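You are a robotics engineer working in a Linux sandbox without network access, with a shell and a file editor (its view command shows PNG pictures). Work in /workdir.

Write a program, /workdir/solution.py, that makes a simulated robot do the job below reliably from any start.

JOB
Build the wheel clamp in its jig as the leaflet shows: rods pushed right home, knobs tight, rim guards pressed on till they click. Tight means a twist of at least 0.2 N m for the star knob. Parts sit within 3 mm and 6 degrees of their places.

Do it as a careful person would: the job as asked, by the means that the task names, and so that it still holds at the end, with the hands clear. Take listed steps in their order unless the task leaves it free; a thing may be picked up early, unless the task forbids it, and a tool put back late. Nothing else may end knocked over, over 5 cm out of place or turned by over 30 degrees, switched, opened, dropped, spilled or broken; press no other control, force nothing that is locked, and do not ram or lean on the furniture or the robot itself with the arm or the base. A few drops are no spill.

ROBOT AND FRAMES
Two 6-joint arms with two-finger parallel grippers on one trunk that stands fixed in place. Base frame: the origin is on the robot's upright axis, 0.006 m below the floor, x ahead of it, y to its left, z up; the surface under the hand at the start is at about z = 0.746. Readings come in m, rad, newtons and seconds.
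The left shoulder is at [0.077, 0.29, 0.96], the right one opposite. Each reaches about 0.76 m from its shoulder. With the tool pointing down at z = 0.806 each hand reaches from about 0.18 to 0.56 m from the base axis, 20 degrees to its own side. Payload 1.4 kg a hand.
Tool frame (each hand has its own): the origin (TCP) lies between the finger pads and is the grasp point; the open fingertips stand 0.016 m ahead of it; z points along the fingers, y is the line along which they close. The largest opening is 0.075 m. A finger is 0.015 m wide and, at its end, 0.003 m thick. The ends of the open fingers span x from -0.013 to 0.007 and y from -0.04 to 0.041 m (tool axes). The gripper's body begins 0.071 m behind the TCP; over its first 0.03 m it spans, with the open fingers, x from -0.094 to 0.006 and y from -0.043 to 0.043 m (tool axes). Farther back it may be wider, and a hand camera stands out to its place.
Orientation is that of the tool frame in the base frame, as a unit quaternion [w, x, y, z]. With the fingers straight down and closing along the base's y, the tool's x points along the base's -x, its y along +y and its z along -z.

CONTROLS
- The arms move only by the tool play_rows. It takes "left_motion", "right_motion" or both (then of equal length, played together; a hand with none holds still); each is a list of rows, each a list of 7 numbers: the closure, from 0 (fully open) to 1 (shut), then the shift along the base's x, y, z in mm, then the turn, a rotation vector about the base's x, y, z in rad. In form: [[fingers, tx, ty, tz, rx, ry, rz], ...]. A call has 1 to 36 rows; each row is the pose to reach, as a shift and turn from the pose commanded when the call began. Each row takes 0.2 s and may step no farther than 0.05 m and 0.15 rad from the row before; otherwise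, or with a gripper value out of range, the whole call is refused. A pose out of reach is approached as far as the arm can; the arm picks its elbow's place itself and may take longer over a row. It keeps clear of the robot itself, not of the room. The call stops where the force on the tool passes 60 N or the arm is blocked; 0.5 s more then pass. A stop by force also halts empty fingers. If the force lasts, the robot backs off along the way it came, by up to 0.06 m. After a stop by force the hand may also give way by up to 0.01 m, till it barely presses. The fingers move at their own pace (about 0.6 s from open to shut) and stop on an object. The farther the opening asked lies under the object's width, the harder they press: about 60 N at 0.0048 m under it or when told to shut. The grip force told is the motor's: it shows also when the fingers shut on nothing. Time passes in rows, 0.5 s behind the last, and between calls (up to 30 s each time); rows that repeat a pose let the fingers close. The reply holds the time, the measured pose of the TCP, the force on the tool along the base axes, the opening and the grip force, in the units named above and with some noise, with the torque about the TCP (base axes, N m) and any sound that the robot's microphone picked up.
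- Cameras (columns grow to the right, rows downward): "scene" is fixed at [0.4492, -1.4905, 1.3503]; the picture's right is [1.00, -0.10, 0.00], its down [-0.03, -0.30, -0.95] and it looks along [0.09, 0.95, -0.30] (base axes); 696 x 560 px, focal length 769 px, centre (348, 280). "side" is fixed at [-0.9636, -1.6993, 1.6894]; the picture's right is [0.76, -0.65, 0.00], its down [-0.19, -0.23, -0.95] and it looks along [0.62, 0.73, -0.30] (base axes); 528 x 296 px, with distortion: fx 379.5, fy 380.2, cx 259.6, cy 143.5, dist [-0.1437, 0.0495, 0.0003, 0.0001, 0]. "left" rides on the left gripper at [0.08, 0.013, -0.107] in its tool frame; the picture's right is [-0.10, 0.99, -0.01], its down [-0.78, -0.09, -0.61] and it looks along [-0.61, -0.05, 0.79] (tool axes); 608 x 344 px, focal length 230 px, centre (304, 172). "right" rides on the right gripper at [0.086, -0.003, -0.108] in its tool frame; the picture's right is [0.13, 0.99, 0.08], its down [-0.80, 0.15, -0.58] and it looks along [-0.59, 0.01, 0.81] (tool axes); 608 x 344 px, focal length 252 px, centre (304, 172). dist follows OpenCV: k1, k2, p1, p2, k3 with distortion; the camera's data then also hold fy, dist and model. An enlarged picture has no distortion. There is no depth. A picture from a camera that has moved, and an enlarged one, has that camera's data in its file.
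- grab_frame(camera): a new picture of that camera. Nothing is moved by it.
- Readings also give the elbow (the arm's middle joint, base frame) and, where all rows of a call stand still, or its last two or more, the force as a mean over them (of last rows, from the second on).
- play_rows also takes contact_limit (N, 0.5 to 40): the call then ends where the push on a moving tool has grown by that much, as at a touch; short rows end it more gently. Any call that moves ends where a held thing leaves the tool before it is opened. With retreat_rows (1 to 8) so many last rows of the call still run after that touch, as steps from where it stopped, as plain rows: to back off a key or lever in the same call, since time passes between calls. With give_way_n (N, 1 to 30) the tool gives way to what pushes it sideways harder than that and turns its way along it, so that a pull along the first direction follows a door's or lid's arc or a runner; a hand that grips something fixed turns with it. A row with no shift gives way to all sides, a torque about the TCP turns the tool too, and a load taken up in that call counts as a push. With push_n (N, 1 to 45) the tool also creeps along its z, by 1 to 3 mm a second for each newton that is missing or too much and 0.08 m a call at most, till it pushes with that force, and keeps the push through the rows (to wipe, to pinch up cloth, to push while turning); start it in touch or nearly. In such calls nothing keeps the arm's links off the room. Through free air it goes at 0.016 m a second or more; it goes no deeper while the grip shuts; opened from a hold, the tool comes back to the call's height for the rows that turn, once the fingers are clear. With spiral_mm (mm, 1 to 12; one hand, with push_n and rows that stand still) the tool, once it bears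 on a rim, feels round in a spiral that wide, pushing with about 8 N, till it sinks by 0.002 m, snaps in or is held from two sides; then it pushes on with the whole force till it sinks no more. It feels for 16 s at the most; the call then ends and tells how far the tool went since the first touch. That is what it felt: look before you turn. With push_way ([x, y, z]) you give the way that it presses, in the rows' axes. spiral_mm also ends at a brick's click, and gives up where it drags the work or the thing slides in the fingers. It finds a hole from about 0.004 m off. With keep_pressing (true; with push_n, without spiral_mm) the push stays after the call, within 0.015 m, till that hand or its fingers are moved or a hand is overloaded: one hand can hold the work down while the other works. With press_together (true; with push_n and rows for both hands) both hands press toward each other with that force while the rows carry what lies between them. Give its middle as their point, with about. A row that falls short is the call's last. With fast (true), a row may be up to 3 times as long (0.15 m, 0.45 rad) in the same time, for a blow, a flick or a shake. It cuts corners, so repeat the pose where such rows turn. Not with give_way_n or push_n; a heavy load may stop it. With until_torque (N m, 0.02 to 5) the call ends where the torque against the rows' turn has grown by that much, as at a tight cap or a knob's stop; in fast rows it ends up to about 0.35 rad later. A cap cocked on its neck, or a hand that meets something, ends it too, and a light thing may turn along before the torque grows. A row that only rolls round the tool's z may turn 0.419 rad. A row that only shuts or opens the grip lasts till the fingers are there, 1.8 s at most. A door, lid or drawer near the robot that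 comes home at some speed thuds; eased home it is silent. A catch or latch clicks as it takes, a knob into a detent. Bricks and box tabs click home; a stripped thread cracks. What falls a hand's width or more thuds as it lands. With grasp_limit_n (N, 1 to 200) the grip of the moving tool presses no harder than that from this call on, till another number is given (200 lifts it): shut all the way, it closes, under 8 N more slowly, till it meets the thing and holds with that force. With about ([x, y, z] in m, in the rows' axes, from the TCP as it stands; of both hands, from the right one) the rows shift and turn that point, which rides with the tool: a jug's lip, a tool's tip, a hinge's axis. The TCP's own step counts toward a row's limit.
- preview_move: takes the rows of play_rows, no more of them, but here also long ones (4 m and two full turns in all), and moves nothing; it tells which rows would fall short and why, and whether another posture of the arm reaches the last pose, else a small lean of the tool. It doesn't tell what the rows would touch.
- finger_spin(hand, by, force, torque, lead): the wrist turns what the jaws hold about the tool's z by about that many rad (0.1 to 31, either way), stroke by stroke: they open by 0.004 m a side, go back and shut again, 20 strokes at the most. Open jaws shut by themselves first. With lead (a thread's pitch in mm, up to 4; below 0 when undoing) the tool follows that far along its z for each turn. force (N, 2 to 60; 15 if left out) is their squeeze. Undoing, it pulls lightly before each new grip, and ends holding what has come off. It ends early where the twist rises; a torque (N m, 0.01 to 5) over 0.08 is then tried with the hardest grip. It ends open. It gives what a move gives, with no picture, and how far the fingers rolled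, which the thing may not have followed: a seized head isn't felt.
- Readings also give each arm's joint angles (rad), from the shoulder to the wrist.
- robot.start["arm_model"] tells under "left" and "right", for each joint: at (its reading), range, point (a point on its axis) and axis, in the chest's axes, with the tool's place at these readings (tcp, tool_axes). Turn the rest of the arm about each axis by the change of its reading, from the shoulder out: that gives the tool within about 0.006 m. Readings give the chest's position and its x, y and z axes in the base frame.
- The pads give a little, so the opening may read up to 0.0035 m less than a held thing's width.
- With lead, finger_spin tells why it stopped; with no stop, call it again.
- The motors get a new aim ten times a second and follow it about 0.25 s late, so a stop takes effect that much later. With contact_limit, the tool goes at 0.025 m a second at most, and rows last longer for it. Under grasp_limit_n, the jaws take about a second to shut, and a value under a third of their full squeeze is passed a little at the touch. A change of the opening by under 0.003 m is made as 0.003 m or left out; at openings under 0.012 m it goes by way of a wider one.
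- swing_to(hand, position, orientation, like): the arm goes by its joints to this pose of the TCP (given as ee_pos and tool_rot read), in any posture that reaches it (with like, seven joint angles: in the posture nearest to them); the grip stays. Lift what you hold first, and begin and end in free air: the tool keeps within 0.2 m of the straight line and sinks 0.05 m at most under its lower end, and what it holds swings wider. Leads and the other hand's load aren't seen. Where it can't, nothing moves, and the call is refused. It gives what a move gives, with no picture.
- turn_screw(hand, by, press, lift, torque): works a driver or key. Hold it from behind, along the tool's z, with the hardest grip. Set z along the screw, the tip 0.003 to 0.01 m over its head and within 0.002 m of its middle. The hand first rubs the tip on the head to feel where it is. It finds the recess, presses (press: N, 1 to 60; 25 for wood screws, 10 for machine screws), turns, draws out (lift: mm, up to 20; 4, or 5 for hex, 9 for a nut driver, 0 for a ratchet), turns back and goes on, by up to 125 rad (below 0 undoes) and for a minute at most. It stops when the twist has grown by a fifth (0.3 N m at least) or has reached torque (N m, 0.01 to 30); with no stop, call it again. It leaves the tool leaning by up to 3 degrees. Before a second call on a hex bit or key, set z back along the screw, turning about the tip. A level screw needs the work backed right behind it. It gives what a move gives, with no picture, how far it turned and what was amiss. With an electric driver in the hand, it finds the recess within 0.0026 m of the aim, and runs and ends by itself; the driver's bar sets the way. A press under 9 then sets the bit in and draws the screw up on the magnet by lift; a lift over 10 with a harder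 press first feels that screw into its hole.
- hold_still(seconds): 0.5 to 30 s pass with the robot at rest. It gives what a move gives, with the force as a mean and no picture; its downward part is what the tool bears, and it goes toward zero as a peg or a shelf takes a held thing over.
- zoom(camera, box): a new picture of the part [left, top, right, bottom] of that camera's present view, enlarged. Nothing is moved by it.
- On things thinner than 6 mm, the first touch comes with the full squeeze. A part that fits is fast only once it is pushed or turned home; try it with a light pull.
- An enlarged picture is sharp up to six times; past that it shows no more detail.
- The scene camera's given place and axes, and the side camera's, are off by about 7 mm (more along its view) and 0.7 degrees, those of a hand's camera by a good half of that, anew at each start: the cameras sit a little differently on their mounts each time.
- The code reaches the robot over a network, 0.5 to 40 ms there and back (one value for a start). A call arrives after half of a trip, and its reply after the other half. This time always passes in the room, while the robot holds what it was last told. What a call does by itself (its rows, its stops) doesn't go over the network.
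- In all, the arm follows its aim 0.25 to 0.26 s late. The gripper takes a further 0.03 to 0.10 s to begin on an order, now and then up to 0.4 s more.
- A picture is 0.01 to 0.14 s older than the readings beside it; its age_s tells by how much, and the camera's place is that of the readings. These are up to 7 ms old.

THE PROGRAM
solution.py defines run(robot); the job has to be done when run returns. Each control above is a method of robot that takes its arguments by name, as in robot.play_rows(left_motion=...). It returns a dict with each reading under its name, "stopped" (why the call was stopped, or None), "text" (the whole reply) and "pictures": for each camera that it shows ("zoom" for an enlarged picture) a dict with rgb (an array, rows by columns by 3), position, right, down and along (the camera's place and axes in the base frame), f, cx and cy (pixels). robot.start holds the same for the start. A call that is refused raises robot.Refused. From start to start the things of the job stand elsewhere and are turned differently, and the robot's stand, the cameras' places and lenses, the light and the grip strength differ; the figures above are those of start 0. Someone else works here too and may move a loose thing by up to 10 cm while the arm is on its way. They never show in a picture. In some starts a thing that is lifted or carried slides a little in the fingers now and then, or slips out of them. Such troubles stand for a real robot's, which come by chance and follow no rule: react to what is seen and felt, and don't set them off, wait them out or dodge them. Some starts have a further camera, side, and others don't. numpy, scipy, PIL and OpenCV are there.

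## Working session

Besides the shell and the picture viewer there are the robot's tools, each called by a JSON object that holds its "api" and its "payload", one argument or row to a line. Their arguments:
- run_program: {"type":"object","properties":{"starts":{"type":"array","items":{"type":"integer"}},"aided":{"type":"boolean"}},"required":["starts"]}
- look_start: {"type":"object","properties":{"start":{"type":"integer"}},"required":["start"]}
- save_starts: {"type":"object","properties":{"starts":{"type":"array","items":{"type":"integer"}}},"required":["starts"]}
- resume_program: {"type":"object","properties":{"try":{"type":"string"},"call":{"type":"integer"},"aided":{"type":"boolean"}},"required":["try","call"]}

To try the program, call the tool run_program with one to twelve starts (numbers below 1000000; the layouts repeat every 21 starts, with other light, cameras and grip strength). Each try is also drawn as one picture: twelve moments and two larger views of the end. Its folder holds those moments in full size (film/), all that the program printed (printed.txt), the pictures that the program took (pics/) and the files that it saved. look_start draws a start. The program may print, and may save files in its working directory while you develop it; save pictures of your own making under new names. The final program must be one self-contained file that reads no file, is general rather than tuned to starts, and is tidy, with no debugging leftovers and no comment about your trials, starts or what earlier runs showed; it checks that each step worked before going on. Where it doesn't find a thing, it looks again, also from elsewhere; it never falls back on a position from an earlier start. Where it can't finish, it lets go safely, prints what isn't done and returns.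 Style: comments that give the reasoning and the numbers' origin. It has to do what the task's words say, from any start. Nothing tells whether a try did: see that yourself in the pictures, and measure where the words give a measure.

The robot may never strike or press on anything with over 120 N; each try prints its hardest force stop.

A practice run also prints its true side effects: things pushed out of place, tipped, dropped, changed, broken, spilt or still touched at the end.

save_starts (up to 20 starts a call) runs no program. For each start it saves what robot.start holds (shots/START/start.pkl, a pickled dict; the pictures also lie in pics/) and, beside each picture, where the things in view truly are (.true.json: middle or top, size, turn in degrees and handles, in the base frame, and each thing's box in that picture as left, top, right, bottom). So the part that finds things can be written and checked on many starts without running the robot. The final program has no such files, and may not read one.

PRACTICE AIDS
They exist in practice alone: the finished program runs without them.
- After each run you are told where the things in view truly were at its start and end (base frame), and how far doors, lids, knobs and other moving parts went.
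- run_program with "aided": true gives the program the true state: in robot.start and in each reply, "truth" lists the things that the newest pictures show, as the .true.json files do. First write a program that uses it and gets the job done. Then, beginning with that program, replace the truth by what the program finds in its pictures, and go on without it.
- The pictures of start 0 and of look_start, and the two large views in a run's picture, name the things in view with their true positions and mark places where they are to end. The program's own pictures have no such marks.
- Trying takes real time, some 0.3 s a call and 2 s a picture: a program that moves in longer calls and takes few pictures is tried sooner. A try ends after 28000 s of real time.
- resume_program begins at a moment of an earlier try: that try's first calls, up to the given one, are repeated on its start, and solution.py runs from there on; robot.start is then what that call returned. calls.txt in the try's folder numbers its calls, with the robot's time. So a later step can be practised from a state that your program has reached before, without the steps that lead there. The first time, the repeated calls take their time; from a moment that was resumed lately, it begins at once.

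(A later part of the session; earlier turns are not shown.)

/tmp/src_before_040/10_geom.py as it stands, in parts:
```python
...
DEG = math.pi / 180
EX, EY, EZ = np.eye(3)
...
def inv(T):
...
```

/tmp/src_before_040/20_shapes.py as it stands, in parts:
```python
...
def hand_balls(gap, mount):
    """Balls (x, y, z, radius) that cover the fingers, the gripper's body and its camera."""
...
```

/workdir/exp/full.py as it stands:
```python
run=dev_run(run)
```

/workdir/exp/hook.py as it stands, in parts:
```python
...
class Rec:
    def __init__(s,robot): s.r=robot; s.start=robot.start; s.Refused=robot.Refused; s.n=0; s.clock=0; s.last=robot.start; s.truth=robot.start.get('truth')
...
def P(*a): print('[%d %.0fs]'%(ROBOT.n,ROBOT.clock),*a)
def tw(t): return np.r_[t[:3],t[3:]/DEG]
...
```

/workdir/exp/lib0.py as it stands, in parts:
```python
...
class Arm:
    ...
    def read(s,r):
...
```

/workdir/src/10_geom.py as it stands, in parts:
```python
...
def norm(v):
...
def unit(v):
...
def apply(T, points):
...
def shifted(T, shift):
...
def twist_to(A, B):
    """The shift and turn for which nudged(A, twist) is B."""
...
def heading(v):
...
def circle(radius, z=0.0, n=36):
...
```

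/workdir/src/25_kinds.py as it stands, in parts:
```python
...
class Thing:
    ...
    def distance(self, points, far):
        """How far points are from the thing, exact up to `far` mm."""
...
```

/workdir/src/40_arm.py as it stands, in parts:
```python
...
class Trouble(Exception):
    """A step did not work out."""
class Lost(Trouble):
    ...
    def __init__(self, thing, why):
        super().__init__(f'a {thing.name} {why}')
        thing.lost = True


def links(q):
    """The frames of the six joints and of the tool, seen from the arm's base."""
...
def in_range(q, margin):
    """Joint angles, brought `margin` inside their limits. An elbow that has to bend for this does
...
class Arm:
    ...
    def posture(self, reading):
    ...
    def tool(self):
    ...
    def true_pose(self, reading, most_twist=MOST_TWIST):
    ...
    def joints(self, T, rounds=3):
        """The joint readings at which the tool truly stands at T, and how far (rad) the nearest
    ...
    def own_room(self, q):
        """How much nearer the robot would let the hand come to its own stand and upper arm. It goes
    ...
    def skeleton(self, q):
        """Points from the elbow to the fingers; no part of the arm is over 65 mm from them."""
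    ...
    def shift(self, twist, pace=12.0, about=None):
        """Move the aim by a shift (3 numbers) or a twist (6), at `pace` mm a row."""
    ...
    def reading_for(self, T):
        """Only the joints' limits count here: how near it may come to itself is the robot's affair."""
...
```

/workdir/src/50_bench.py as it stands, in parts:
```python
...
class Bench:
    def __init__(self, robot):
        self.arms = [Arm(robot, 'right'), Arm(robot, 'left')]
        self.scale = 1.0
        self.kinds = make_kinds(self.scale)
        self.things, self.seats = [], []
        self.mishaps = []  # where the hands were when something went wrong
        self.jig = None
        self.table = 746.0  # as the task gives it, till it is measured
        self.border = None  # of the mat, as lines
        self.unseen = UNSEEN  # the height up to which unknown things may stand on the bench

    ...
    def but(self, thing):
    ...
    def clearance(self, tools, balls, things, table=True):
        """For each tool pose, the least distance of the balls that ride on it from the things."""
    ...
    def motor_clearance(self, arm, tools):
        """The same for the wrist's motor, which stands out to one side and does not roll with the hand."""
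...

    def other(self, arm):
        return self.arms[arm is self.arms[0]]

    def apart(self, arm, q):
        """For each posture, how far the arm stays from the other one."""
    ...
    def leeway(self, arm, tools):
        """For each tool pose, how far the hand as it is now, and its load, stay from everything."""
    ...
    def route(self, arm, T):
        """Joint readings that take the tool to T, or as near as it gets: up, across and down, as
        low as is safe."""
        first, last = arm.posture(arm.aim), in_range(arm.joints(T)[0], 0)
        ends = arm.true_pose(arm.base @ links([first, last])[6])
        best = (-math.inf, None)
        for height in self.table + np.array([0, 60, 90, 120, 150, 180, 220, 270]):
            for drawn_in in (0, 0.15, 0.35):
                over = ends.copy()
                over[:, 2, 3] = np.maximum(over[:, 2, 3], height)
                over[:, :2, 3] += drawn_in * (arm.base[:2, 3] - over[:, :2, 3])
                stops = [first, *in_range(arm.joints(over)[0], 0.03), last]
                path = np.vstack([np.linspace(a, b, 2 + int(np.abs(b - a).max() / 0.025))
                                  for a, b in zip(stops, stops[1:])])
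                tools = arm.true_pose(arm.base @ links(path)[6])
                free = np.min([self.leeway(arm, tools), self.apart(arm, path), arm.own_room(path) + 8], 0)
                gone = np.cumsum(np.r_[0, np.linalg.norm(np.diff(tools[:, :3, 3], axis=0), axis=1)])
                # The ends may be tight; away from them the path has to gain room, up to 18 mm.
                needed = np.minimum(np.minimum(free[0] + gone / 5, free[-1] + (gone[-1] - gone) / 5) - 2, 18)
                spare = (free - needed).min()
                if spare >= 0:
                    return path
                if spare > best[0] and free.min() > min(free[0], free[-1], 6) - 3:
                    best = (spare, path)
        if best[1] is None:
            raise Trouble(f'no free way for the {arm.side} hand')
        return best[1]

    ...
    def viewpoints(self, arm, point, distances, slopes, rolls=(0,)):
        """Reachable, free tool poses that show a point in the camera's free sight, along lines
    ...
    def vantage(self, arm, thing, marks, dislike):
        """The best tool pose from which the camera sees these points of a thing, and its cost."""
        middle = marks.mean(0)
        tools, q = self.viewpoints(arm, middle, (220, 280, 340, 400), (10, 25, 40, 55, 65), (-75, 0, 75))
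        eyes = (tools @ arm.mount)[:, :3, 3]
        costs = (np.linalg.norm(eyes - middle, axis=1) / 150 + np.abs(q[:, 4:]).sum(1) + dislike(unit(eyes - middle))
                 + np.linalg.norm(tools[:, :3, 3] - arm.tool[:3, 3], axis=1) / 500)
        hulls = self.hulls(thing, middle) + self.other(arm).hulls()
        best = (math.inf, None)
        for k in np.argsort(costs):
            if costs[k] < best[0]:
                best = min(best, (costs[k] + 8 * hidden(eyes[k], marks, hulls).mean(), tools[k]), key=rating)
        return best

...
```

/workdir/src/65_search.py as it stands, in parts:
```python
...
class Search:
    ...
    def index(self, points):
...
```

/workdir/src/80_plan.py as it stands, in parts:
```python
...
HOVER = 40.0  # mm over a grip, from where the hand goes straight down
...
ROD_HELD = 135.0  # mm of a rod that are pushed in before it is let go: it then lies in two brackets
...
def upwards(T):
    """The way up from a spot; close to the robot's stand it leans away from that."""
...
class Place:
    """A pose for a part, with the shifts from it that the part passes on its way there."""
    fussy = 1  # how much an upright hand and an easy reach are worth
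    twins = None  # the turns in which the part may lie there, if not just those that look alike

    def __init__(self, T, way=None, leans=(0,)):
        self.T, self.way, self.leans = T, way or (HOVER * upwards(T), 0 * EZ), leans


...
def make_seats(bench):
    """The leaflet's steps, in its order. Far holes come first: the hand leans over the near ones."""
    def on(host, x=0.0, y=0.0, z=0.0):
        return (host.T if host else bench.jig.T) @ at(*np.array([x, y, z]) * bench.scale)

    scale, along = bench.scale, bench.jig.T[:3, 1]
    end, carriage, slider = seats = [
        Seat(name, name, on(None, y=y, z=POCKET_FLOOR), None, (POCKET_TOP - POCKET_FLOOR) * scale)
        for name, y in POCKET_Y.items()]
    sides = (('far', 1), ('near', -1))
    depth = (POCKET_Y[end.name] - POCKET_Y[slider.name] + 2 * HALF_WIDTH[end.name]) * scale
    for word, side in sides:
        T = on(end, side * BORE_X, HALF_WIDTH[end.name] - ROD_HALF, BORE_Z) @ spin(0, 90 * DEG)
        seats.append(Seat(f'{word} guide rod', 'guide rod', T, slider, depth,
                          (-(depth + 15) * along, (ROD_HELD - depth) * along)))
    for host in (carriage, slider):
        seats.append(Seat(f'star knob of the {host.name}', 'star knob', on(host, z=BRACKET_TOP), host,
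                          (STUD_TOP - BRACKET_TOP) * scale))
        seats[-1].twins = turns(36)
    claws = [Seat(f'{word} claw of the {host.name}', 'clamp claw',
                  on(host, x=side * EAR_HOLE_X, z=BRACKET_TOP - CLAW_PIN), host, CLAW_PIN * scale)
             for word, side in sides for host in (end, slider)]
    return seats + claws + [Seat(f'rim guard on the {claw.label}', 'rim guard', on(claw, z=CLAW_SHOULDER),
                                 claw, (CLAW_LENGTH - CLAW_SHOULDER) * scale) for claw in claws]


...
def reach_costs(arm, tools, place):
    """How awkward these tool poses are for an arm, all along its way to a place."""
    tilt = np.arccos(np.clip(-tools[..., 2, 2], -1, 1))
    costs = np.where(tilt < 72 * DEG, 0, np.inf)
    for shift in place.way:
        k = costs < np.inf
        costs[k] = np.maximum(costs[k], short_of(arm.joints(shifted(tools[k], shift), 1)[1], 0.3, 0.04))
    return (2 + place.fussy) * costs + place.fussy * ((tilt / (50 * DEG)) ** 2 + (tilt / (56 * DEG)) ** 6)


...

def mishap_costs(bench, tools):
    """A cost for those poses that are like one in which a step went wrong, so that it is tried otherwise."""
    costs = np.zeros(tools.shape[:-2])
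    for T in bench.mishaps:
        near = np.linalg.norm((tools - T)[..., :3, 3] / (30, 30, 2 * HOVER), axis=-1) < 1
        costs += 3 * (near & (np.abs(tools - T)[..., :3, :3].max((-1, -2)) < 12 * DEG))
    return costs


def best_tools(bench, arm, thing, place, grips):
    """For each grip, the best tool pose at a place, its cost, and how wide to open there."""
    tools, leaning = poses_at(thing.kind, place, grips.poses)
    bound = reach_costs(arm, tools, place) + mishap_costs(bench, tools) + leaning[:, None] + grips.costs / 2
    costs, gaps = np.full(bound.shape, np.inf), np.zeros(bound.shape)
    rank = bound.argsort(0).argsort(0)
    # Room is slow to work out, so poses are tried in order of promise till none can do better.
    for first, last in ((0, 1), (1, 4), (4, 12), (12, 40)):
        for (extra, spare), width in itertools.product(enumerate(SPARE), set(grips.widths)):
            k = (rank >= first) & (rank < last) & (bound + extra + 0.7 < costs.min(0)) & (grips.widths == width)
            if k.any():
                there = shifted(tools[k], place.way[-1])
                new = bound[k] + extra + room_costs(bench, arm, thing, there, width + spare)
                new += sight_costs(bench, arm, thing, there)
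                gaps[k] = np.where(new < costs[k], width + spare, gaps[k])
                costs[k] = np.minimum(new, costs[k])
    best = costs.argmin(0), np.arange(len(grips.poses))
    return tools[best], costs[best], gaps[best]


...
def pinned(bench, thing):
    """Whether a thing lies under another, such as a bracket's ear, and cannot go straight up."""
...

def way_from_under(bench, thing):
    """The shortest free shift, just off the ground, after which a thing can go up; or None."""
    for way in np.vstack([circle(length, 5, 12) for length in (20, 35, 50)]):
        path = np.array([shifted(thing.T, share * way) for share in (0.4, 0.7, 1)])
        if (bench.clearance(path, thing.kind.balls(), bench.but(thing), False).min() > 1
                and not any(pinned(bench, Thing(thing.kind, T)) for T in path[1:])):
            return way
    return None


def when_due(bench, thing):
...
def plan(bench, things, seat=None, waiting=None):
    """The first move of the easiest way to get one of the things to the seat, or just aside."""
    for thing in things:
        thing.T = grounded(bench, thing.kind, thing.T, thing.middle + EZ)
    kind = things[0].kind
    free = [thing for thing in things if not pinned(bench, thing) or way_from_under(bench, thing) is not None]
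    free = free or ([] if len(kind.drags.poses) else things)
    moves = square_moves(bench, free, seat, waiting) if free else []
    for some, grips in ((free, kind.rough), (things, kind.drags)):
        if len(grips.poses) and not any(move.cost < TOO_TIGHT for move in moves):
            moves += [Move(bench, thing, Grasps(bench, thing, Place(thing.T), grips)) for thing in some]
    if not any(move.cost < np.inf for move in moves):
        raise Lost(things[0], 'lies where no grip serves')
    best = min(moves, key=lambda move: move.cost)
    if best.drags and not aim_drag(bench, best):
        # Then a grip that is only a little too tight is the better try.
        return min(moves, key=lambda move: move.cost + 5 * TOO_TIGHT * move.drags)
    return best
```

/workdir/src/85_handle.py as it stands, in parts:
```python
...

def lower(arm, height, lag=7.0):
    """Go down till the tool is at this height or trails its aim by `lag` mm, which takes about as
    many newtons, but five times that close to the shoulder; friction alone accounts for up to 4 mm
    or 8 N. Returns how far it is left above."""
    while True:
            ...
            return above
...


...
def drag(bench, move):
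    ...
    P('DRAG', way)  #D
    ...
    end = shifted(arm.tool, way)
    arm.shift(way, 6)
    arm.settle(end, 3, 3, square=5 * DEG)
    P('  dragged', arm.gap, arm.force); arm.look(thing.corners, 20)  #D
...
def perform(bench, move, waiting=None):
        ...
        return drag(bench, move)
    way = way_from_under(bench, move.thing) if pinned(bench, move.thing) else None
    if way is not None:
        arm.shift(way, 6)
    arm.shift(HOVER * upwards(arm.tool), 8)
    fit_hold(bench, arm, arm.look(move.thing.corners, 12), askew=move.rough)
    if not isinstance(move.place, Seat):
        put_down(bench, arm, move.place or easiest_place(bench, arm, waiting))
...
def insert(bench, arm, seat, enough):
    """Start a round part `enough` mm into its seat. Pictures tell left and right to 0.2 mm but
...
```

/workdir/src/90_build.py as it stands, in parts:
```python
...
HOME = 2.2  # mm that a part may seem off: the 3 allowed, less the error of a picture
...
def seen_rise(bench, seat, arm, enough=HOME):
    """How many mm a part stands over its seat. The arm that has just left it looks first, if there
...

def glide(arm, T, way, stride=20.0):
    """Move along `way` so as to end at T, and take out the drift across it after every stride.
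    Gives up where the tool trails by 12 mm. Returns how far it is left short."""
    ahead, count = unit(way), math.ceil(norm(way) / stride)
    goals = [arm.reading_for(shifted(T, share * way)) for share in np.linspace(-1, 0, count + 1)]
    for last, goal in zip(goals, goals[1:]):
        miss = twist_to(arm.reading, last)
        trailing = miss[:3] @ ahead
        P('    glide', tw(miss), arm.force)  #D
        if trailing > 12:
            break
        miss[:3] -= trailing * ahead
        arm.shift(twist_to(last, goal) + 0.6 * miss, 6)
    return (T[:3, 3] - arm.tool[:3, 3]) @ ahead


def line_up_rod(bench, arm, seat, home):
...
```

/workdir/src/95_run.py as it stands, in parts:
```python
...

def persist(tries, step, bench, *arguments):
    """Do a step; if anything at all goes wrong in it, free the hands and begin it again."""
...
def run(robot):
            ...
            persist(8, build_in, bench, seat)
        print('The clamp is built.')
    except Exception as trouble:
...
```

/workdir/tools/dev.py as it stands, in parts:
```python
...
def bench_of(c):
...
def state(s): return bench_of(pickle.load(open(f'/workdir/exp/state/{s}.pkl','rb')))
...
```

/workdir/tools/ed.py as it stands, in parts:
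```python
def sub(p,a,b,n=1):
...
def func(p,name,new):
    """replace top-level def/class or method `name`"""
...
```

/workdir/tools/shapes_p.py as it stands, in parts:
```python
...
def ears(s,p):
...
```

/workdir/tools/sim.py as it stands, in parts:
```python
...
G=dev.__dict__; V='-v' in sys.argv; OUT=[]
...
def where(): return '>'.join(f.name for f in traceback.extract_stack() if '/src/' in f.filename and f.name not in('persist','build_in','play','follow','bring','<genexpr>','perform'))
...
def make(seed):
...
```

```bash
cd /workdir && sed -n 12,51p tools/sim.py | cut -c1-230; sed -n 66,95p tools/sim.py | cut -c1-200
```

```text
        for A,B in zip(Ts,Ts[1:]):
            t=twist_to(A,B)
            if norm(t[:3])>50 or norm(t[3:])>.15: raise Refused('step')
        own=arm.own_room(arm.posture(Ts)).min()
        if own<0: warn('own %.0f'%own)
        gap=75*(1-rows[-1,0])
        if gap<1: gap=max(s.gap[arm.side]-12*(s.gap[arm.side]!=getattr(s,'shut',0)),8); s.shut=gap
        tools=arm.true_pose(Ts[1:]); balls=hand_balls(gap,arm.mount); pad=apply(tools[-1],PAD)
        for t in b.but(arm.load):
            if min(t.distance(np.array([pad,apply(tools[0],PAD)]),20))>12:
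                cl=b.clearance(tools,balls,[t],False).min()
                if cl<0: warn('hit %s %.0f'%(t.name,cl))
        s.cmd[arm.side]=Ts[-1]; s.gap[arm.side]=gap; x,y,z,w=Rotation.from_matrix(Ts[-1][:3,:3]).as_quat(); p=arm.side
        return {p+'_tool_rot':[w,x,y,z],p+'_ee_pos':Ts[-1][:3,3]/1000,p+'_finger_gap':gap/1000,p+'_force':[0,0,0],p+'_ft_torque':[0,0,0]}
def where(): return '>'.join(f.name for f in traceback.extract_stack() if '/src/' in f.filename and f.name not in('persist','build_in','play','follow','bring','<genexpr>','perform'))
def warn(m):
    m='!%s@%s'%(m,where())
    if m not in OUT[-3:]: OUT.append(m)
    if V: print(m)
def P_(*a):
    if V and not str(a[0]).startswith(' '): print(*a)
    if a[0]=='move': OUT.append('%s%s%s%s'%(a[1].split()[-1][:2],a[3][0].upper(),a[4].split('.')[0],'+' if not isinstance(a[-1],str) else '~' if a[-1]=='ROUGH' else '')+(str(a[2][:2]) if float(a[4])>25 else ''))
    if a[0]=='TROUBLE' and 'gone from' not in str(a[1]): OUT.append('!T<%s>'%str(a[1])[-150:])
    if a[0]=='shove' and float(a[2])>12: OUT.append('shove'+a[2])
def look(self,points=None,margin=0):
    v=self.view(); v.log=dict(fits=[]); v.f*=3; v.centre=v.centre*3; v.size=v.size*3; return v
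def share(b,t,v,T=None):
    T=t.T if T is None else T
    n=len(edge_samples(t.shape,T,v,b.hulls(t,t.middle),200)[0]); return n/max(len(edge_samples(t.shape,T,v,(),200)[0]),1)
def best_fit_(b,t,views,reach,fresh=False):
    if hasattr(t,'gone'): return Fit(t.T)
    sh=min(share(b,t,v) for v in views)
    if sh<.45: warn('hidden %s %.2f'%(t.name,sh))
    return Fit(t.T,.6*(sh>.25),2)
def seek_(b,kind,near=None):
    t=next(t for t in ALL if t not in b.things and t.name==kind.name); b.unseen=UNSEEN
    look_round(b,circle(150)+[*t.middle[:2],b.table],3)
    t.T=t.__dict__.pop('gone',t.T); t.lost=False; t.seat=None
    if not inspect(b,t): warn('not inspected')
    b.things.append(t); b.unseen=0
def see_host_(b,seat,v):
    sh=share(b,seat.host.thing if seat.host else b.jig,v)
    if sh<.25: warn('host hidden %.1f'%sh)
    return np.eye(4)
def push(self,T,force,*a,**k):
    self.clicked=True
    if force[2] in(-5.5,-7): self.shift(-1.5*EZ)
def torque(arm,seat): seat.k=getattr(seat,'k',0)+1; return 1.0*(seat.k>9)
_stroke=best_stroke
def stroke_(b,seat): a,t=_stroke(b,seat); OUT.append('{%d}'%len(t)); return a,t
Arm.look=look; Arm.push=push
G.update(traceback=traceback,P=P_,terr=lambda t:0,ckpt=lambda *a:None,best_fit=best_fit_,seek=seek_,grasp=grasp_,fit_hold=lambda *a,**k:None,see_host=see_host_,knob_torque=torque,best_stroke=stroke_,
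  seen_rise=lambda *a:-1,right_way_round=lambda *a:True,fit_rod=lambda sh,T,*a:Fit(T,.6,2),print=lambda *a:None)
def make(seed):
    global RNG,ALL
    b=state(seed%20 if seed%20!=18 else 8); b.unseen=0; RNG=np.random.default_rng(seed) if seed>=100 else None
    for t in b.things:
        if t.name in('holder','rack'): t.T=at(*t.T[:2,3],b.table)@spin(2,heading(t.T[:3,0]))
        if t.loose: t.T=grounded(b,t.kind,t.T,t.middle+EZ)
    if RNG:
        o=state(RNG.integers(20))
        for a,c in zip(b.arms,o.arms): a.errors,a.told_mount=c.errors,c.told_mount
        for t in b.things:
            if t.loose and RNG.random()<.6: t.T=scatter(b,t,RNG,drop=t.name=='rim guard')
    R=Fake(b); ALL=list(b.things)
    for a in b.arms: a.robot=R
    return b
if __name__=='__main__':
  for seed in [int(a) for a in sys.argv[1:] if a[0]!='-']:
    OUT.clear(); t0=time.time(); b=make(seed); res='ok'
```

```bash
cd /workdir && cat > /tmp/t15.py <<'EOF'
import sys; sys.path.insert(0,'/workdir/tools')
from dev import *
for seed in (141,158,101):
    c=pickle.load(open(f'/tmp/fail{seed}.pkl','rb'))
    b0=state(1); c['wide']=[dict(f=a.wide['f'],cx=a.wide['cx'],cy=a.wide['cy'],shape=np.shape(a.wide['rgb'])) for a in b0.arms]
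    b=bench_of(c)
    R,L=b.arms
    print(seed,'jig',b.jig.T[:3,3],'L tool',L.tool[:3,3],L.tool[:3,2],L.tool[:3,0],L.load and L.load.middle,'R',R.tool[:3,3], 'apart now',b.apart(R,R.q[None]))
    seat=b.seats[4]; rod=L.load
    mouth = seat.depth - rod.shape.bounds[1, 2]
    marks = apply(seat.T, np.arange(mouth + 10, mouth + 130, 15)[:, None] * EZ)
    print(marks[:5].mean(0), L.skeleton(L.q).round())
    tools,q=b.viewpoints(R,marks[:5].mean(0),(220, 280, 340, 400), (10, 25, 40, 55, 65), (-75, 0, 75)); print(len(tools))
    _ap=b.apart; b.apart=lambda a,q:_ap(a,q)+1000
    tools,q=b.viewpoints(R,marks[:5].mean(0),(220, 280, 340, 400,460,520), (10, 25, 40, 55, 65,75), (-75,-40, 0,40, 75)); ap=_ap(R,q); print(len(tools),np.sort(ap)[-10:])
    for k in np.argsort(-ap)[:60:6]: print('   ',ap[k].round(),((tools[k]@R.mount)[:3,3]-marks[:5].mean(0)).round())
EOF
OMP_NUM_THREADS=1 python3 /tmp/t15.py
```

```text
141 jig [573.41 186.45 731.72] L tool [ 492.66 -166.03  794.22] [ 0.44 -0.39 -0.81] [ 0.26  0.92 -0.3 ] [ 501.83 -142.61  782.27] R [ 295.64 -409.88  960.01] apart now [138.45]
[515.58   2.43 782.15] [[ 221.   85. 1048.]
 [ 258.   35. 1038.]
 [ 295.  -15. 1028.]
 [ 333.  -65. 1018.]
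 [ 370. -115. 1008.]
 [ 397. -151.  949.]
 [ 432. -186.  891.]
 [ 453.  -66.  876.]
 [ 467. -180.  839.]]
0
606 [45.78 49.48 55.07 55.28 58.47 59.12 59.53 66.19 66.28 68.24]
    68.0 [-251. -435.  135.]
    55.0 [-251. -435.  135.]
    37.0 [-236. -408.  220.]
    25.0 [-301. -301.  298.]
    11.0 [-314. -314.  119.]
    6.0 [-222. -385.  119.]
    3.0 [-167. -289.  398.]
    -1.0 [-236. -236.  398.]
    -4.0 [-369. -213.  298.]
    -9.0 [-363.   -0.  169.]
158 jig [490.33 118.88 737.97] L tool [ 437.49 -224.17  797.94] [ 0.42 -0.51 -0.75] [ 0.27  0.86 -0.43] [ 444.57 -202.75  786.51] R [ 295.64 -409.88  960.  ] apart now [117.08]
[447.68 -63.37 786.52] [[ 202.   74. 1052.]
 [ 235.   22. 1039.]
 [ 268.  -31. 1026.]
 [ 301.  -83. 1013.]
 [ 334. -135. 1000.]
 [ 360. -176.  944.]
 [ 389. -220.  889.]
 [ 410. -105.  854.]
 [ 419. -223.  834.]]
0
689 [64.26 64.68 67.   68.78 69.22 78.69 78.92 80.32 81.14 81.93]
    82.0 [-314. -314.  119.]
    69.0 [-295. -295.  194.]
    60.0 [-236. -236.  398.]
    54.0 [-208. -361.  194.]
    44.0 [-326. -188.  264.]
    28.0 [-209. -209.  352.]
    20.0 [-273. -273.  104.]
    14.0 [   0. -363.  169.]
    11.0 [-148. -256.  352.]
    7.0 [-13.  47. 276.]
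101 jig [573.41 186.45 731.72] L tool [ 492.71 -164.3   794.03] [ 0.38 -0.54 -0.75] [ 0.33  0.84 -0.43] [ 501.7  -142.63  782.21] R [ 295.64 -409.88  960.  ] apart now [196.06]
[515.58   2.43 782.15] [[ 237.  104. 1061.]
 [ 277.   59. 1044.]
 [ 318.   14. 1027.]
 [ 359.  -32. 1010.]
 [ 400.  -77.  993.]
 [ 428. -109.  934.]
 [ 452. -151.  874.]
 [ 478.  -34.  846.]
 [ 479. -151.  817.]]
0
643 [100.51 102.01 103.47 103.83 104.   105.89 106.81 116.73 117.03 117.79]
    118.0 [-355. -355.  135.]
    104.0 [-122. -455.  220.]
    91.0 [-333. -333.  220.]
    70.0 [-213. -369.  298.]
    59.0 [-301. -301.  298.]
    56.0 [-314. -314.  119.]
    48.0 [-222. -385.  119.]
    44.0 [-188. -326.  264.]
    41.0 [-208. -361.  194.]
    37.0 [-295. -295.  194.]
```

```bash
cd /workdir && grep -E "move guide rod.* left .*to (far|near)" runs/0[45]*/printed.txt | cut -c1-150; cat > /tmp/e2.py <<'EOF'
import sys; sys.path.insert(0,'/workdir/tools')
from ed import *
sub('80_',"""    twins = None  # the turns in which the part may lie there, if not just those that look alike
""","""    twins = None  # the turns in which the part may lie there, if not just those that look alike
    awkward_arm = None  # one that should bring the part only if the other cannot
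""")
sub('80_',"""                          (-(depth + 15) * along, (ROD_HELD - depth) * along)))
""","""                          (-(depth + 15) * along, (ROD_HELD - depth) * along)))
        # The arm at the jig's closed end would lie across the other hand's sight of the rod.
        seats[-1].awkward_arm = max(bench.arms, key=lambda arm: arm.base[:3, 3] @ along)
""")
sub('80_',"""    return (2 + place.fussy) * costs + place.fussy * ((tilt / (50 * DEG)) ** 2 + (tilt / (56 * DEG)) ** 6)
""","""    leaning = (tilt / (50 * DEG)) ** 2 + (tilt / (56 * DEG)) ** 6
    return (2 + place.fussy) * costs + place.fussy * leaning + 40 * (arm is place.awkward_arm)
""")
EOF
python3 /tmp/e2.py; for s in 141 158 101; do OMP_NUM_THREADS=1 timeout 180 tools/sim.py -a $s 2>&1 | cut -c1-700; done
```

```text
141 ok 66s/1041s knR8+ | brL24+ brL19+ brR14+ brR10+ brL5 (moved) brL10 !hidden end bracket 0.24@grasp>locate !hidden end bracket 0.21@grasp>locate | caL4 | brL9 | roR4 | roL17+ clR3+ clR3+ roR4 (moved) roR5 | knL4 {32} | knR6 {27} | clL5 | clL6 !host hidden 0.2@set_upright>insert>offer | clR7+ clL3 | clR6 | guL7 | guR13+ guL6 | guR7+ guL3 | guR14+ guR7 !host hidden 0.2@set_upright>insert>offer
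158 ok 122s/867s knR3+ | brL5~ brL5 | caL3 | roL4+ brL4 | clR3+ roR3 | roL8+ roR4 | knL3 (moved) knL3 !hit sliding bracket -10@shift {37} | knL9 {32} | clL4 | clR4 | clR8 | clR3 | guL5 | guR11+ guR5 | guL12 | guR17+ (moved) guR14+ guR7
101 ok 61s/947s knL7+ | brL5~ brL11+ brL6 | caL4 | brL8 | roR5 | roL0+ roL8+ clR3+ clR3+ roR4 | knL4 {29} | knR6 {24} | clL5 | clL7 | clR7+ clL3 | clR5 | guL7 | guR12 | guR9+ guL3 | guR14+ guL8
```

```bash
cd /workdir && cat > /tmp/t16.py <<'EOF'
import sys; sys.path.insert(0,'/workdir/tools'); sys.argv=['x']
import sim; from sim import *
_route=Bench.route
def route(self,arm,T):
    try: return _route(self,arm,T)
    except Trouble:
        print(where(),'from',arm.tool[:3,3],arm.tool[:3,2],'to',T[:3,3],T[:3,2],'load',arm.load and arm.load.name,self.leeway(arm,np.array([arm.tool,T])),arm.joints(np.array([arm.tool,T])),arm.own_room(arm.joints(np.array([arm.tool,T]))[0]))
        pickle.dump((dict(table=self.table,scale=self.scale,border=self.border,unseen=0,things=[(t.name,t.T,t.seat and self.seats.index(t.seat)) for t in self.things],arms=[dict(errors=a.errors,told_mount=a.told_mount,aim=a.aim,opening=a.opening,hold=a.hold,load=a.load and self.things.index(a.load)) for a in self.arms],wide=[dict(f=a.wide['f'],cx=a.wide['cx'],cy=a.wide['cy'],shape=np.shape(a.wide['rgb'])) for a in self.arms]),T),open('/tmp/route.pkl','wb'))
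        sys.exit()
Bench.route=route
b=make(174)
with contextlib.suppress(Trouble): persist(10,fetch_early,b,[])
for seat in b.seats: persist(8,build_in,b,seat)
EOF
OMP_NUM_THREADS=1 python3 /tmp/t16.py
```

```text
grasp>travel from [388.98 127.94 869.89] [ 0.16  0.3  -0.94] to [ 703.92 -274.03  817.33] [ 0.7   0.06 -0.71] load None [15.22 12.64] (array([[ 0.9 ,  1.11,  0.55,  1.22, -0.07, -0.22],
       [ 0.04,  1.2 ,  0.74,  0.5 , -0.04, -0.08]]), array([0.16, 0.35])) [133.1  219.05]
```

```bash
cd /workdir && cat > /tmp/t17.py <<'EOF'
import sys; sys.path.insert(0,'/workdir/tools')
from dev import *
c,T=pickle.load(open('/tmp/route.pkl','rb')); self=b=bench_of(c); arm=b.arms[0]
first, last = arm.posture(arm.aim), in_range(arm.joints(T)[0], 0)
ends = arm.true_pose(arm.base @ links([first, last])[6])
for height in self.table + np.array([0, 90, 120, 150, 180, 220, 270]):
    for drawn_in in (0, 0.15, 0.35):
        over = ends.copy()
        over[:, 2, 3] = np.maximum(over[:, 2, 3], height)
        over[:, :2, 3] += drawn_in * (arm.base[:2, 3] - over[:, :2, 3])
        stops = [first, *in_range(arm.joints(over)[0], 0.03), last]
        path = np.vstack([np.linspace(a, b, 2 + int(np.abs(b - a).max() / 0.025)) for a, b in zip(stops, stops[1:])])
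        tools = arm.true_pose(arm.base @ links(path)[6])
        F=np.array([self.leeway(arm, tools), self.apart(arm, path), arm.own_room(path) + 8]); k=F.min(0).argmin()
        balls = hand_balls(max(arm.gap, arm.opening), arm.mount)
        w=min(self.things,key=lambda t:self.clearance(tools[k:k+1],balls,[t],False)[0])
        print(height-self.table,drawn_in,F.min(1).round(),k,len(path),tools[k,:3,3].round(),w.name,self.motor_clearance(arm,tools).min().round())
EOF
OMP_NUM_THREADS=1 python3 /tmp/t17.py
```

```text
0.0 0 [-26. 170. 141.] 33 40 [ 688. -211.  821.] leaflet -0.0
0.0 0.15 [-13. 170. 133.] 83 100 [ 662. -276.  818.] leaflet 21.0
0.0 0.35 [-14. 170.  75.] 135 151 [ 664. -276.  823.] leaflet 21.0
90.0 0 [-23. 170. 141.] 33 40 [ 688. -211.  828.] leaflet 3.0
90.0 0.15 [-14. 170. 133.] 83 100 [ 662. -276.  823.] leaflet 21.0
90.0 0.35 [-14. 170.  75.] 135 151 [ 663. -276.  826.] leaflet 21.0
120.0 0 [-23. 170. 141.] 36 44 [ 700. -258.  855.] leaflet 20.0
120.0 0.15 [-16. 170. 133.] 84 98 [ 668. -276.  837.] leaflet 21.0
120.0 0.35 [-15. 170.  75.] 136 150 [ 668. -276.  836.] leaflet 21.0
150.0 0 [-22. 168. 128.] 32 52 [ 665. -152.  881.] leaflet 21.0
150.0 0.15 [-17. 170. 139.] 82 94 [ 672. -275.  849.] leaflet 21.0
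150.0 0.35 [-16. 170.  77.] 135 147 [ 673. -276.  843.] leaflet 21.0
180.0 0 [-19. 170. 115.] 49 60 [ 707. -274.  883.] leaflet 21.0
180.0 0.15 [-18. 170. 141.] 78 88 [ 675. -275.  859.] leaflet 21.0
180.0 0.35 [-17. 170.  86.] 130 141 [ 674. -275.  850.] leaflet 21.0
220.0 0 [-18. 170. 104.] 56 65 [ 704. -274.  877.] leaflet 21.0
220.0 0.15 [-20. 170. 141.] 71 79 [ 681. -275.  866.] leaflet 21.0
220.0 0.35 [-18. 170. 109.] 122 132 [ 675. -275.  859.] leaflet 21.0
270.0 0 [-17. 170.  95.] 63 71 [ 702. -274.  876.] leaflet 21.0
270.0 0.15 [-21. 170. 108.] 68 76 [ 684. -275.  879.] leaflet 21.0
270.0 0.35 [-19. 170. 134.] 112 120 [ 681. -275.  862.] leaflet 21.0
```

```bash
cd /workdir && cat > /tmp/e3.py <<'EOF'
import sys; sys.path.insert(0,'/workdir/tools')
from ed import *
sub('50_',"""        if best[1] is None:
            raise Trouble(f'no free way""","""        if best[1] is None:
            self.mishaps += [T, T]
            raise Trouble(f'no free way""")
sub('50_',"""                 + np.linalg.norm(tools[:, :3, 3] - arm.tool[:3, 3], axis=1) / 500)
""","""                 + np.linalg.norm(tools[:, :3, 3] - arm.tool[:3, 3], axis=1) / 500 + self.mishap_costs(tools))
""")
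sub('50_',"""    def other(self, arm):
""",'''    def mishap_costs(self, tools):
        """A cost for poses that are like one in which a step went wrong, so that it is tried otherwise."""
        costs = np.zeros(tools.shape[:-2])
        for T in self.mishaps:
            near = np.linalg.norm((tools - T)[..., :3, 3] / (30, 30, 80), axis=-1) < 1
            costs += 3 * (near & (np.abs(tools - T)[..., :3, :3].max((-1, -2)) < 12 * DEG))
        return costs

    def other(self, arm):
''')
sub('50_',"self.mishaps = []  # where the hands were when something went wrong","self.mishaps = []  # tool poses in which something went wrong, or that could not be got to")
s=open('/workdir/src/80_plan.py').read()
a=s.index('def mishap_costs'); b=s.index('def best_tools')
s=s[:a]+s[b:]; s=s.replace('mishap_costs(bench, tools)','bench.mishap_costs(tools)')
open('/workdir/src/80_plan.py','w').write(s)
EOF
python3 /tmp/e3.py; grep -n mishap src/*.py | cut -c1-140; for s in 174 143; do OMP_NUM_THREADS=1 timeout 250 tools/sim.py -a $s 2>&1 | cut -c1-900; done
```

```text
src/50_bench.py:18:        self.mishaps = []  # tool poses in which something went wrong, or that could not be got to
src/50_bench.py:59:    def mishap_costs(self, tools):
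src/50_bench.py:62:        for T in self.mishaps:
src/50_bench.py:107:            self.mishaps += [T, T]
src/50_bench.py:144:                 + np.linalg.norm(tools[:, :3, 3] - arm.tool[:3, 3], axis=1) / 500 + self.mishap_costs(tools))
src/80_plan.py:119:    bound = reach_costs(arm, tools, place) + bench.mishap_costs(tools) + leaning[:, None] + grips.costs / 2
src/95_run.py:71:            bench.mishaps += [arm.tool for arm in bench.arms]
174 ok 175s/803s | brL4 | caL3 | brL6 | clR4+ roR3 | clR3+ roR6 | knR4 {34} | knR4 {34} | clL3 | clR3 | clR4 | clR8 !T<no free way for the right hand> clR9 !T<no free way for the right hand> clR11+ clR3 | guR11+ guL4 | guR14+ guR7 !host hidden 0.2@set_upright>insert>offer | guR15+ guR7 !host hidden 0.2@set_upright>insert>offer | guR17+ guL8
143 FAIL 22s/712s knR5+ (moved) !T<a star knob lies where no grip serves> !T<a star knob lies where no grip serves> !T<a star knob lies where no grip serves> !T<a star knob lies where no grip serves> !T<a star knob lies where no grip serves> !T<a star knob lies where no grip serves> | brL8+ (moved) brL8+ brL3 | caL4 | brL6 | clR3+ !hit sliding bracket -2@make_room>put_down>let_go>set_gap roR6 | roR3 | knR5 {29} | !T<a star knob lies where no grip serves> !T<a star knob lies where no grip serves> !T<a star knob lies where no grip serves> !T<a star knob lies where no grip serves> !T<a star knob lies where no grip serves> !T<a star knob lies where no grip serves> !T<a star knob lies where no grip serves> !T<a star knob lies where no grip serves>
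```

```bash
cd /workdir && (OMP_NUM_THREADS=1 tools/sim.py $(seq 200 239) > /tmp/sim1.txt 2>&1; echo done)
```

```text
Still running in the background as job /tmp/bash_jobs.1000/aceee16e888d (pid 16745).
```

```bash
cut -c1-260 /tmp/sim1.txt
```

```text
200 ok 73s/877s 
201 ok 64s/966s !host hidden 0.2@set_upright>insert>offer
202 ok 20s/743s 
203 ok 132s/842s 
204 ok 109s/870s 
205 ok 63s/824s !host hidden 0.2@set_bracket>offer
206 ok 92s/919s 
207 ok 268s/1473s !T<no guide rod could be brought> roL1114~[365.  43.]
208 ok 125s/852s 
209 ok 22s/774s 
210 ok 205s/960s !host hidden 0.2@set_upright>insert>offer
```

```bash
sleep 570; tail -n +12 /tmp/sim1.txt | cut -c1-260
```

```text
211 ok 134s/761s !host hidden 0.2@set_upright>insert>offer
212 ok 70s/758s !host hidden 0.2@set_bracket>offer
213 ok 123s/857s !hit sliding bracket -1@grasp>lower>shift !hit sliding bracket -1@grasp>set_gap !hit sliding bracket -2@shift !own -5@grasp>travel !own -5@grasp>inspect_rod>side_view>face>travel !own -5@grasp>settle>shift !own -2@grasp>settle>shift !host hidd
214 ok 32s/856s !hit holder -3@fetch_early>grasp>set_gap !hit holder -2@fetch_early>shift
215 ok 66s/881s clR3465~[689. -87.] !hit holder -0@grasp>set_gap
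216 ok 117s/838s 
217 ok 68s/768s !hidden star knob 0.00@grasp>locate !hit rack -1@put_down>lower>shift !hit rack -1@put_down>let_go>set_gap
218 ok 271s/1204s !hit sliding bracket -5@shift !T<no guide rod could be brought> !host hidden 0.2@set_upright>insert>offer
219 ok 104s/891s 
220 ok 61s/822s 
221 ok 32s/864s !host hidden 0.2@set_upright>insert>offer
222 FAIL 7s/104s !T<a end bracket lies where no grip serves>
223 ok 98s/869s !hidden clamp claw 0.43@grasp>locate
224 ok 178s/1020s !host hidden 0.2@set_upright>insert>offer
225 ok 97s/929s !hit holder -0@shift
226 ok 124s/915s 
227 ok 119s/896s 
228 ok 358s/1232s !T<no guide rod could be brought> !hit sliding bracket -1@make_room>drag>shift !hit sliding bracket -1@make_room>drag>let_go>set_gap !hit guide rod -2@grasp>settle>shift !hit guide rod -1@grasp>settle>shift
229 ok 114s/974s clR1049~[409. -88.] !host hidden 0.2@set_upright>insert>offer
230 ok 151s/799s !hidden rim guard 0.00@fetch_early>grasp>locate !hit holder -4@make_room>drag>let_go>set_gap !hit holder -2@make_room>drag>let_go>shift !hit sliding bracket -1@make_room>grasp>lower>shift !hit sliding bracket -0@make_room>grasp>set_gap
231 ok 92s/798s !host hidden 0.2@set_upright>insert>offer
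232 ok 104s/926s !host hidden 0.2@set_bracket>offer
233 ok 26s/696s !host hidden 0.2@set_upright>insert>offer
234 ok 115s/845s !hit sliding bracket -2@shift !hit sliding bracket -0@shift !hit end bracket -0@shift !host hidden 0.2@set_upright>insert>offer
235 ok 104s/922s 
236 ok 177s/1020s !hidden rim guard 0.34@make_room>grasp>locate !hidden rim guard 0.35@make_room>grasp>locate !host hidden 0.2@set_upright>insert>offer
237 ok 120s/847s !hidden star knob 0.00@grasp>locate
```

```bash
cd /workdir && sleep 100; tail -n 2 /tmp/sim1.txt | cut -c1-200; cat > /tmp/t18.py <<'EOF'
import sys; sys.path.insert(0,'/workdir/tools'); sys.argv=['x']
import sim; from sim import *
b=make(222); t=next(t for t in b.things if t.name=='end bracket'); print(t.middle,heading(t.T[:3,0])/DEG,[ (o.name,o.distance(t.corners,100).min().round()) for o in b.but(t) if o.distance(t.corners,100).min()<90])
EOF
OMP_NUM_THREADS=1 python3 /tmp/t18.py;  OMP_NUM_THREADS=1 timeout 400 tools/sim.py -a 207 | cut -c1-700
```

```text
236 ok 177s/1020s !hidden rim guard 0.34@make_room>grasp>locate !hidden rim guard 0.35@make_room>grasp>locate !host hidden 0.2@set_upright>insert>offer
237 ok 120s/847s !hidden star knob 0.00@grasp>locate
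[704.64 120.61 758.7 ] 73.25654685571145 [('jig', np.float64(77.0)), ('leaflet', np.float64(28.0)), ('clamp claw', np.float64(46.0))]
207 ok 267s/1473s | brL5 | caR4 | brL7+ brR4 | roL1+ roL1+ roL1+ roL1+ roL1+ roL1+ roL1+ roL1+ roL1+ roL1+ roL1+ roL1+ !T<no guide rod could be brought> roL1+ roL1+ roL1+ roL1+ roL1+ roL1+ roL1+ (moved) roR1+ clR4+ roL1+ clL3+ roL1114~[365.  43.] roR3 (moved) roR9 | roL0+ roR1+ roL0+ roR1+ roL0+ (moved) clR4+ roR4 | knR4 {34} | knR5 {38} | clL4 | clR4 | clR3 | clR12+ clR3 | guR10 | guR8 | guR11 | guR7
```

```bash
cd /workdir; tail -n 2 /tmp/sim1.txt | cut -c1-200; cat > /tmp/t19.py <<'EOF'
import sys; sys.path.insert(0,'/workdir/tools'); seed=int(sys.argv[1]); sys.argv=['x']
import sim; from sim import *
_drag=G['drag']; N=[0]
def drag_(b,m):
    t=m.thing; J=inv(b.jig.T)
    if t.name!='guide rod': return _drag(b,m)
    print('rod ends in jig',apply(J@t.T,t.shape.bounds*EZ).round().ravel(),'way',(J[:3,:3]@-m.place.way[0]).round(),'pinned',pinned(b,t),'after',pinned(b,Thing(t.kind,m.place.T)),way_from_under(b,t))
    N[0]+=1
    if N[0]>3:
        for o in b.but(t):
            if o.name in('rack','guide rod','holder'): print(o.name,apply(J,o.middle).round(),heading((J@o.T)[:3,0])/DEG)
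        sys.exit()
    return _drag(b,m)
G['drag']=drag_
b=make(seed)
with contextlib.suppress(Trouble): persist(10,fetch_early,b,[])
for seat in b.seats: persist(8,build_in,b,seat)
EOF
for s in 207 218 228; do OMP_NUM_THREADS=1 timeout 180 python3 /tmp/t19.py $s; done
```

```text
238 ok 150s/814s 
239 ok 102s/742s !host hidden 0.2@set_upright>insert>offer
rod ends in jig [ -97.  203.    7. -116. -127.    7.] way [15. -1.  0.] pinned True after True None
rod ends in jig [ -82.  202.    7. -101. -128.    7.] way [-15.   1.   0.] pinned True after True None
rod ends in jig [ -97.  203.    7. -116. -127.    7.] way [15. -1.  0.] pinned True after True None
rod ends in jig [ -82.  202.    7. -101. -128.    7.] way [-15.   1.   0.] pinned True after True None
holder [-166. -369.   15.] 0.0714425582447756
rack [-169.   -4.    9.] 179.63836421724199
guide rod [-86. -23.   7.] 88.60154388940153
rod ends in jig [ -74.  208.    7. -192.  -97.    7.] way [14. -5.  0.] pinned True after True None
rod ends in jig [ -60.  203.    7. -178. -102.    7.] way [-14.   5.   0.] pinned True after True None
rod ends in jig [ -74.  208.    7. -192.  -97.    7.] way [14. -5.  0.] pinned True after True None
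rod ends in jig [ -74.  191.    7. -110. -134.    7.] way [-15.   2.   0.] pinned True after True None
holder [-166. -372.   15.] 0.13616807330145705
rack [-168.   -6.    9.] 179.59980499627756
guide rod [ 39. -20.  49.] -7.969150545745054e-17
rod ends in jig [ -96.  137.    7. -122. -189.    7.] way [15. -1.  0.] pinned True after True None
rod ends in jig [ -81.  136.    7. -107. -190.    7.] way [-15.   1.   0.] pinned True after True None
rod ends in jig [ -96.  137.    7. -122. -189.    7.] way [15. -1.  0.] pinned True after True None
rod ends in jig [ -81.  136.    7. -107. -190.    7.] way [-15.   1.   0.] pinned True after True None
holder [-166. -372.   15.] 0.13616807330145705
rack [-168.   -6.    9.] 179.59980499627756
guide rod [-82.  52.   7.] -91.00194978307545
```

```bash
cd /workdir && cat > /tmp/e4.py <<'EOF'
import sys; sys.path.insert(0,'/workdir/tools')
from ed import *
func('80_','way_from_under','''def way_from_under(bench, thing):
    """The shortest free shift, first up and then sideways, after which a thing can go right up; or
    None. It is raised just off the ground, or else to between the rack's top and the brackets' ears."""
    for way in np.vstack([circle(length, rise, 12) for rise in (5, 24) for length in (20, 35, 50)]):
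        path = np.array([shifted(thing.T, way * [share, share, 1]) for share in (0.1, 0.4, 0.7, 1)])
        if (bench.clearance(path, thing.kind.balls(), bench.but(thing), False).min() > 1
                and not any(pinned(bench, Thing(thing.kind, T)) for T in path[2:])):
            return way
    return None
''')
sub('85_',"""        arm.shift(way, 6)
    arm.shift(HOVER * upwards""","""        arm.shift(way * EZ, 6)
        arm.shift(way * [1, 1, 0], 6)
    arm.shift(HOVER * upwards""")
EOF
python3 /tmp/e4.py; for s in 207 218 228; do OMP_NUM_THREADS=1 timeout 185 tools/sim.py -a $s 2>&1 | cut -c1-400; done
```

```text
207 ok 28s/771s | brL5 | caR4 | brL7+ brR4 | roR6+ clR4+ roR3 | roR4 clR3+ | knR4 {34} | knR5 {38} | clL4 | clR3 | clR3 | clR12+ clR3 | guR10 | guR8 | guR11 | guR7
218 ok 157s/830s knR5+ | brL5 | caL3 | brL4 | clR3+ roR4 !hit sliding bracket -5@shift | roR5 | knL3 {37} | knR3 {32} | clL3 (moved) clL3 | clR5 | clR8 | clR3 | guR14+ guL4 | guR16+ guL9 !host hidden 0.2@set_upright>insert>offer | guR16+ guL9 !host hidden 0.2@set_upright>insert>offer | guR12+ guR7
```

```bash
cd /workdir && cat > /tmp/e5.py <<'EOF'
import sys; sys.path.insert(0,'/workdir/tools')
from ed import *
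func('80_','way_from_under','''def ways_from_under(bench, thing):
    """Free shifts, first up and then sideways, after which a thing can go right up; short ones first.
    It is raised just off the ground, or else to between the rack's top and the brackets' ears."""
    ways = []
    for way in np.vstack([circle(length, rise, 12) for rise in (5, 24) for length in (20, 35, 50)]):
        path = np.array([shifted(thing.T, way * [share, share, 1]) for share in (0.1, 0.4, 0.7, 1)])
        if (bench.clearance(path, thing.kind.balls(), bench.but(thing), False).min() > 1
                and not any(pinned(bench, Thing(thing.kind, T)) for T in path[2:])):
            ways.append(way)
    return ways
''')
sub('80_',"or way_from_under(bench, thing) is not None]","or ways_from_under(bench, thing)]")
sub('85_',"""    way = way_from_under(bench, move.thing) if pinned(bench, move.thing) else None
    if way is not None:
        arm.shift(way * EZ, 6)
        arm.shift(way * [1, 1, 0], 6)
    arm.shift(HOVER * upwards(arm.tool), 8)
""","""    lift(bench, arm)
""")
sub('85_',"""def lower(arm, height""",'''def lift(bench, arm):
    """Take the load up; from under something, by a sidestep that also leaves the hand 3 mm."""
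    def room(way):
        shifts = [*np.linspace(way * EZ, way, 4), *np.linspace(way, way + HOVER * EZ, 5)]
        return min(bench.leeway(arm, np.array([shifted(arm.tool, shift) for shift in shifts])).min(), 3)

    ways = ways_from_under(bench, arm.load) if pinned(bench, arm.load) else []
    if ways:
        way = max(ways, key=room)
        arm.shift(way * EZ, 6)
        arm.shift(way * [1, 1, 0], 6)
    arm.shift(HOVER * upwards(arm.tool), 8)


def lower(arm, height''')
EOF
python3 /tmp/e5.py; grep -n "\blift\b" src/*.py | cut -c1-120; for s in 218 158 234; do OMP_NUM_THREADS=1 timeout 185 tools/sim.py $s 2>&1 | cut -c1-400; done
```

```text
src/40_arm.py:62:    lift = np.arctan2(out, up) - np.arctan2(FOREARM * np.sin(bend), UPPER_ARM + FOREARM * np.cos(bend))
src/40_arm.py:63:    return np.stack([turn, lift, bend + ELBOW_BEND, pitch - lift - bend - ELBOW_BEND,
src/65_search.py:150:            lift = supports.ravel()[under[:, :len(body)]].max(1)
src/65_search.py:151:            layers = np.minimum((points[:, 2] + lift[:, None] + 1) // 6, len(LAYERS) - 1).astype(in
src/65_search.py:153:            score = filled[:, :len(body)].mean(1) - 0.6 * filled[:, len(body):].mean(1) - lift / 30
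src/65_search.py:155:            best[:, cells[better]] = score[better], np.full(better.sum(), turn), lift[better]
src/85_handle.py:87:def lift(bench, arm):
src/85_handle.py:195:    lift(bench, arm)
src/95_run.py:8:    """Take off all force, lift the hands, and lay down whatever they still hold."""
218 ok 171s/832s !host hidden 0.2@set_upright>insert>offer
158 ok 121s/869s !hit sliding bracket -8@lift>shift !hit sliding bracket -1@lift>shift
234 ok 121s/846s !hit end bracket -0@lift>shift !host hidden 0.2@set_upright>insert>offer
```

```bash
cd /workdir && cat > /tmp/e6.py <<'EOF'
import sys; sys.path.insert(0,'/workdir/tools')
from ed import *
sub('85_',"def lift(bench, arm):\n    \"\"\"Take the load up;","def take_up(bench, arm):\n    \"\"\"Lift the load;")
sub('85_',"    lift(bench, arm)\n","    take_up(bench, arm)\n")
func('90_','glide','''def glide(arm, T, way, stride=20.0):
    """Move along `way` so as to end at T, and take out the drift across it after every stride.
    Gives up where the tool trails by 12 mm or is stopped. Returns how far it is left short."""
    ahead, count = unit(way), math.ceil(norm(way) / stride)
    goals = [arm.reading_for(shifted(T, share * way)) for share in np.linspace(-1, 0, count + 1)]
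    with contextlib.suppress(Trouble):
        for last, goal in zip(goals, goals[1:]):
            miss = twist_to(arm.reading, last)
            trailing = miss[:3] @ ahead
            P('    glide', tw(miss), arm.force)  #D
            if trailing > 12:
                break
            miss[:3] -= trailing * ahead
            arm.shift(twist_to(last, goal) + 0.6 * miss, 6)
    return (T[:3, 3] - arm.tool[:3, 3]) @ ahead
''')
sub('95_',"def persist(",'''def review(bench):
    """Pressing on the guards can rock the clamp, so see that both its ends still sit in the jig."""
    for seat in bench.seats:
        if seat.name in ('end bracket', 'sliding bracket') and seen_rise(bench, seat, None) > HOME:
            seat.done = False
            raise Trouble('the clamp has come up out of its jig')


def persist(''')
sub('95_',"        print('The clamp is built.')","        persist(2, review, bench)\n        print('The clamp is built.')")
sub('40_',"super().__init__(f'a {thing.name} {why}')","super().__init__(f'the {thing.name} {why}')")
EOF
python3 /tmp/e6.py; python3 tools/build.py exp/hook.py exp/full.py
```

```text
3107 lines
```

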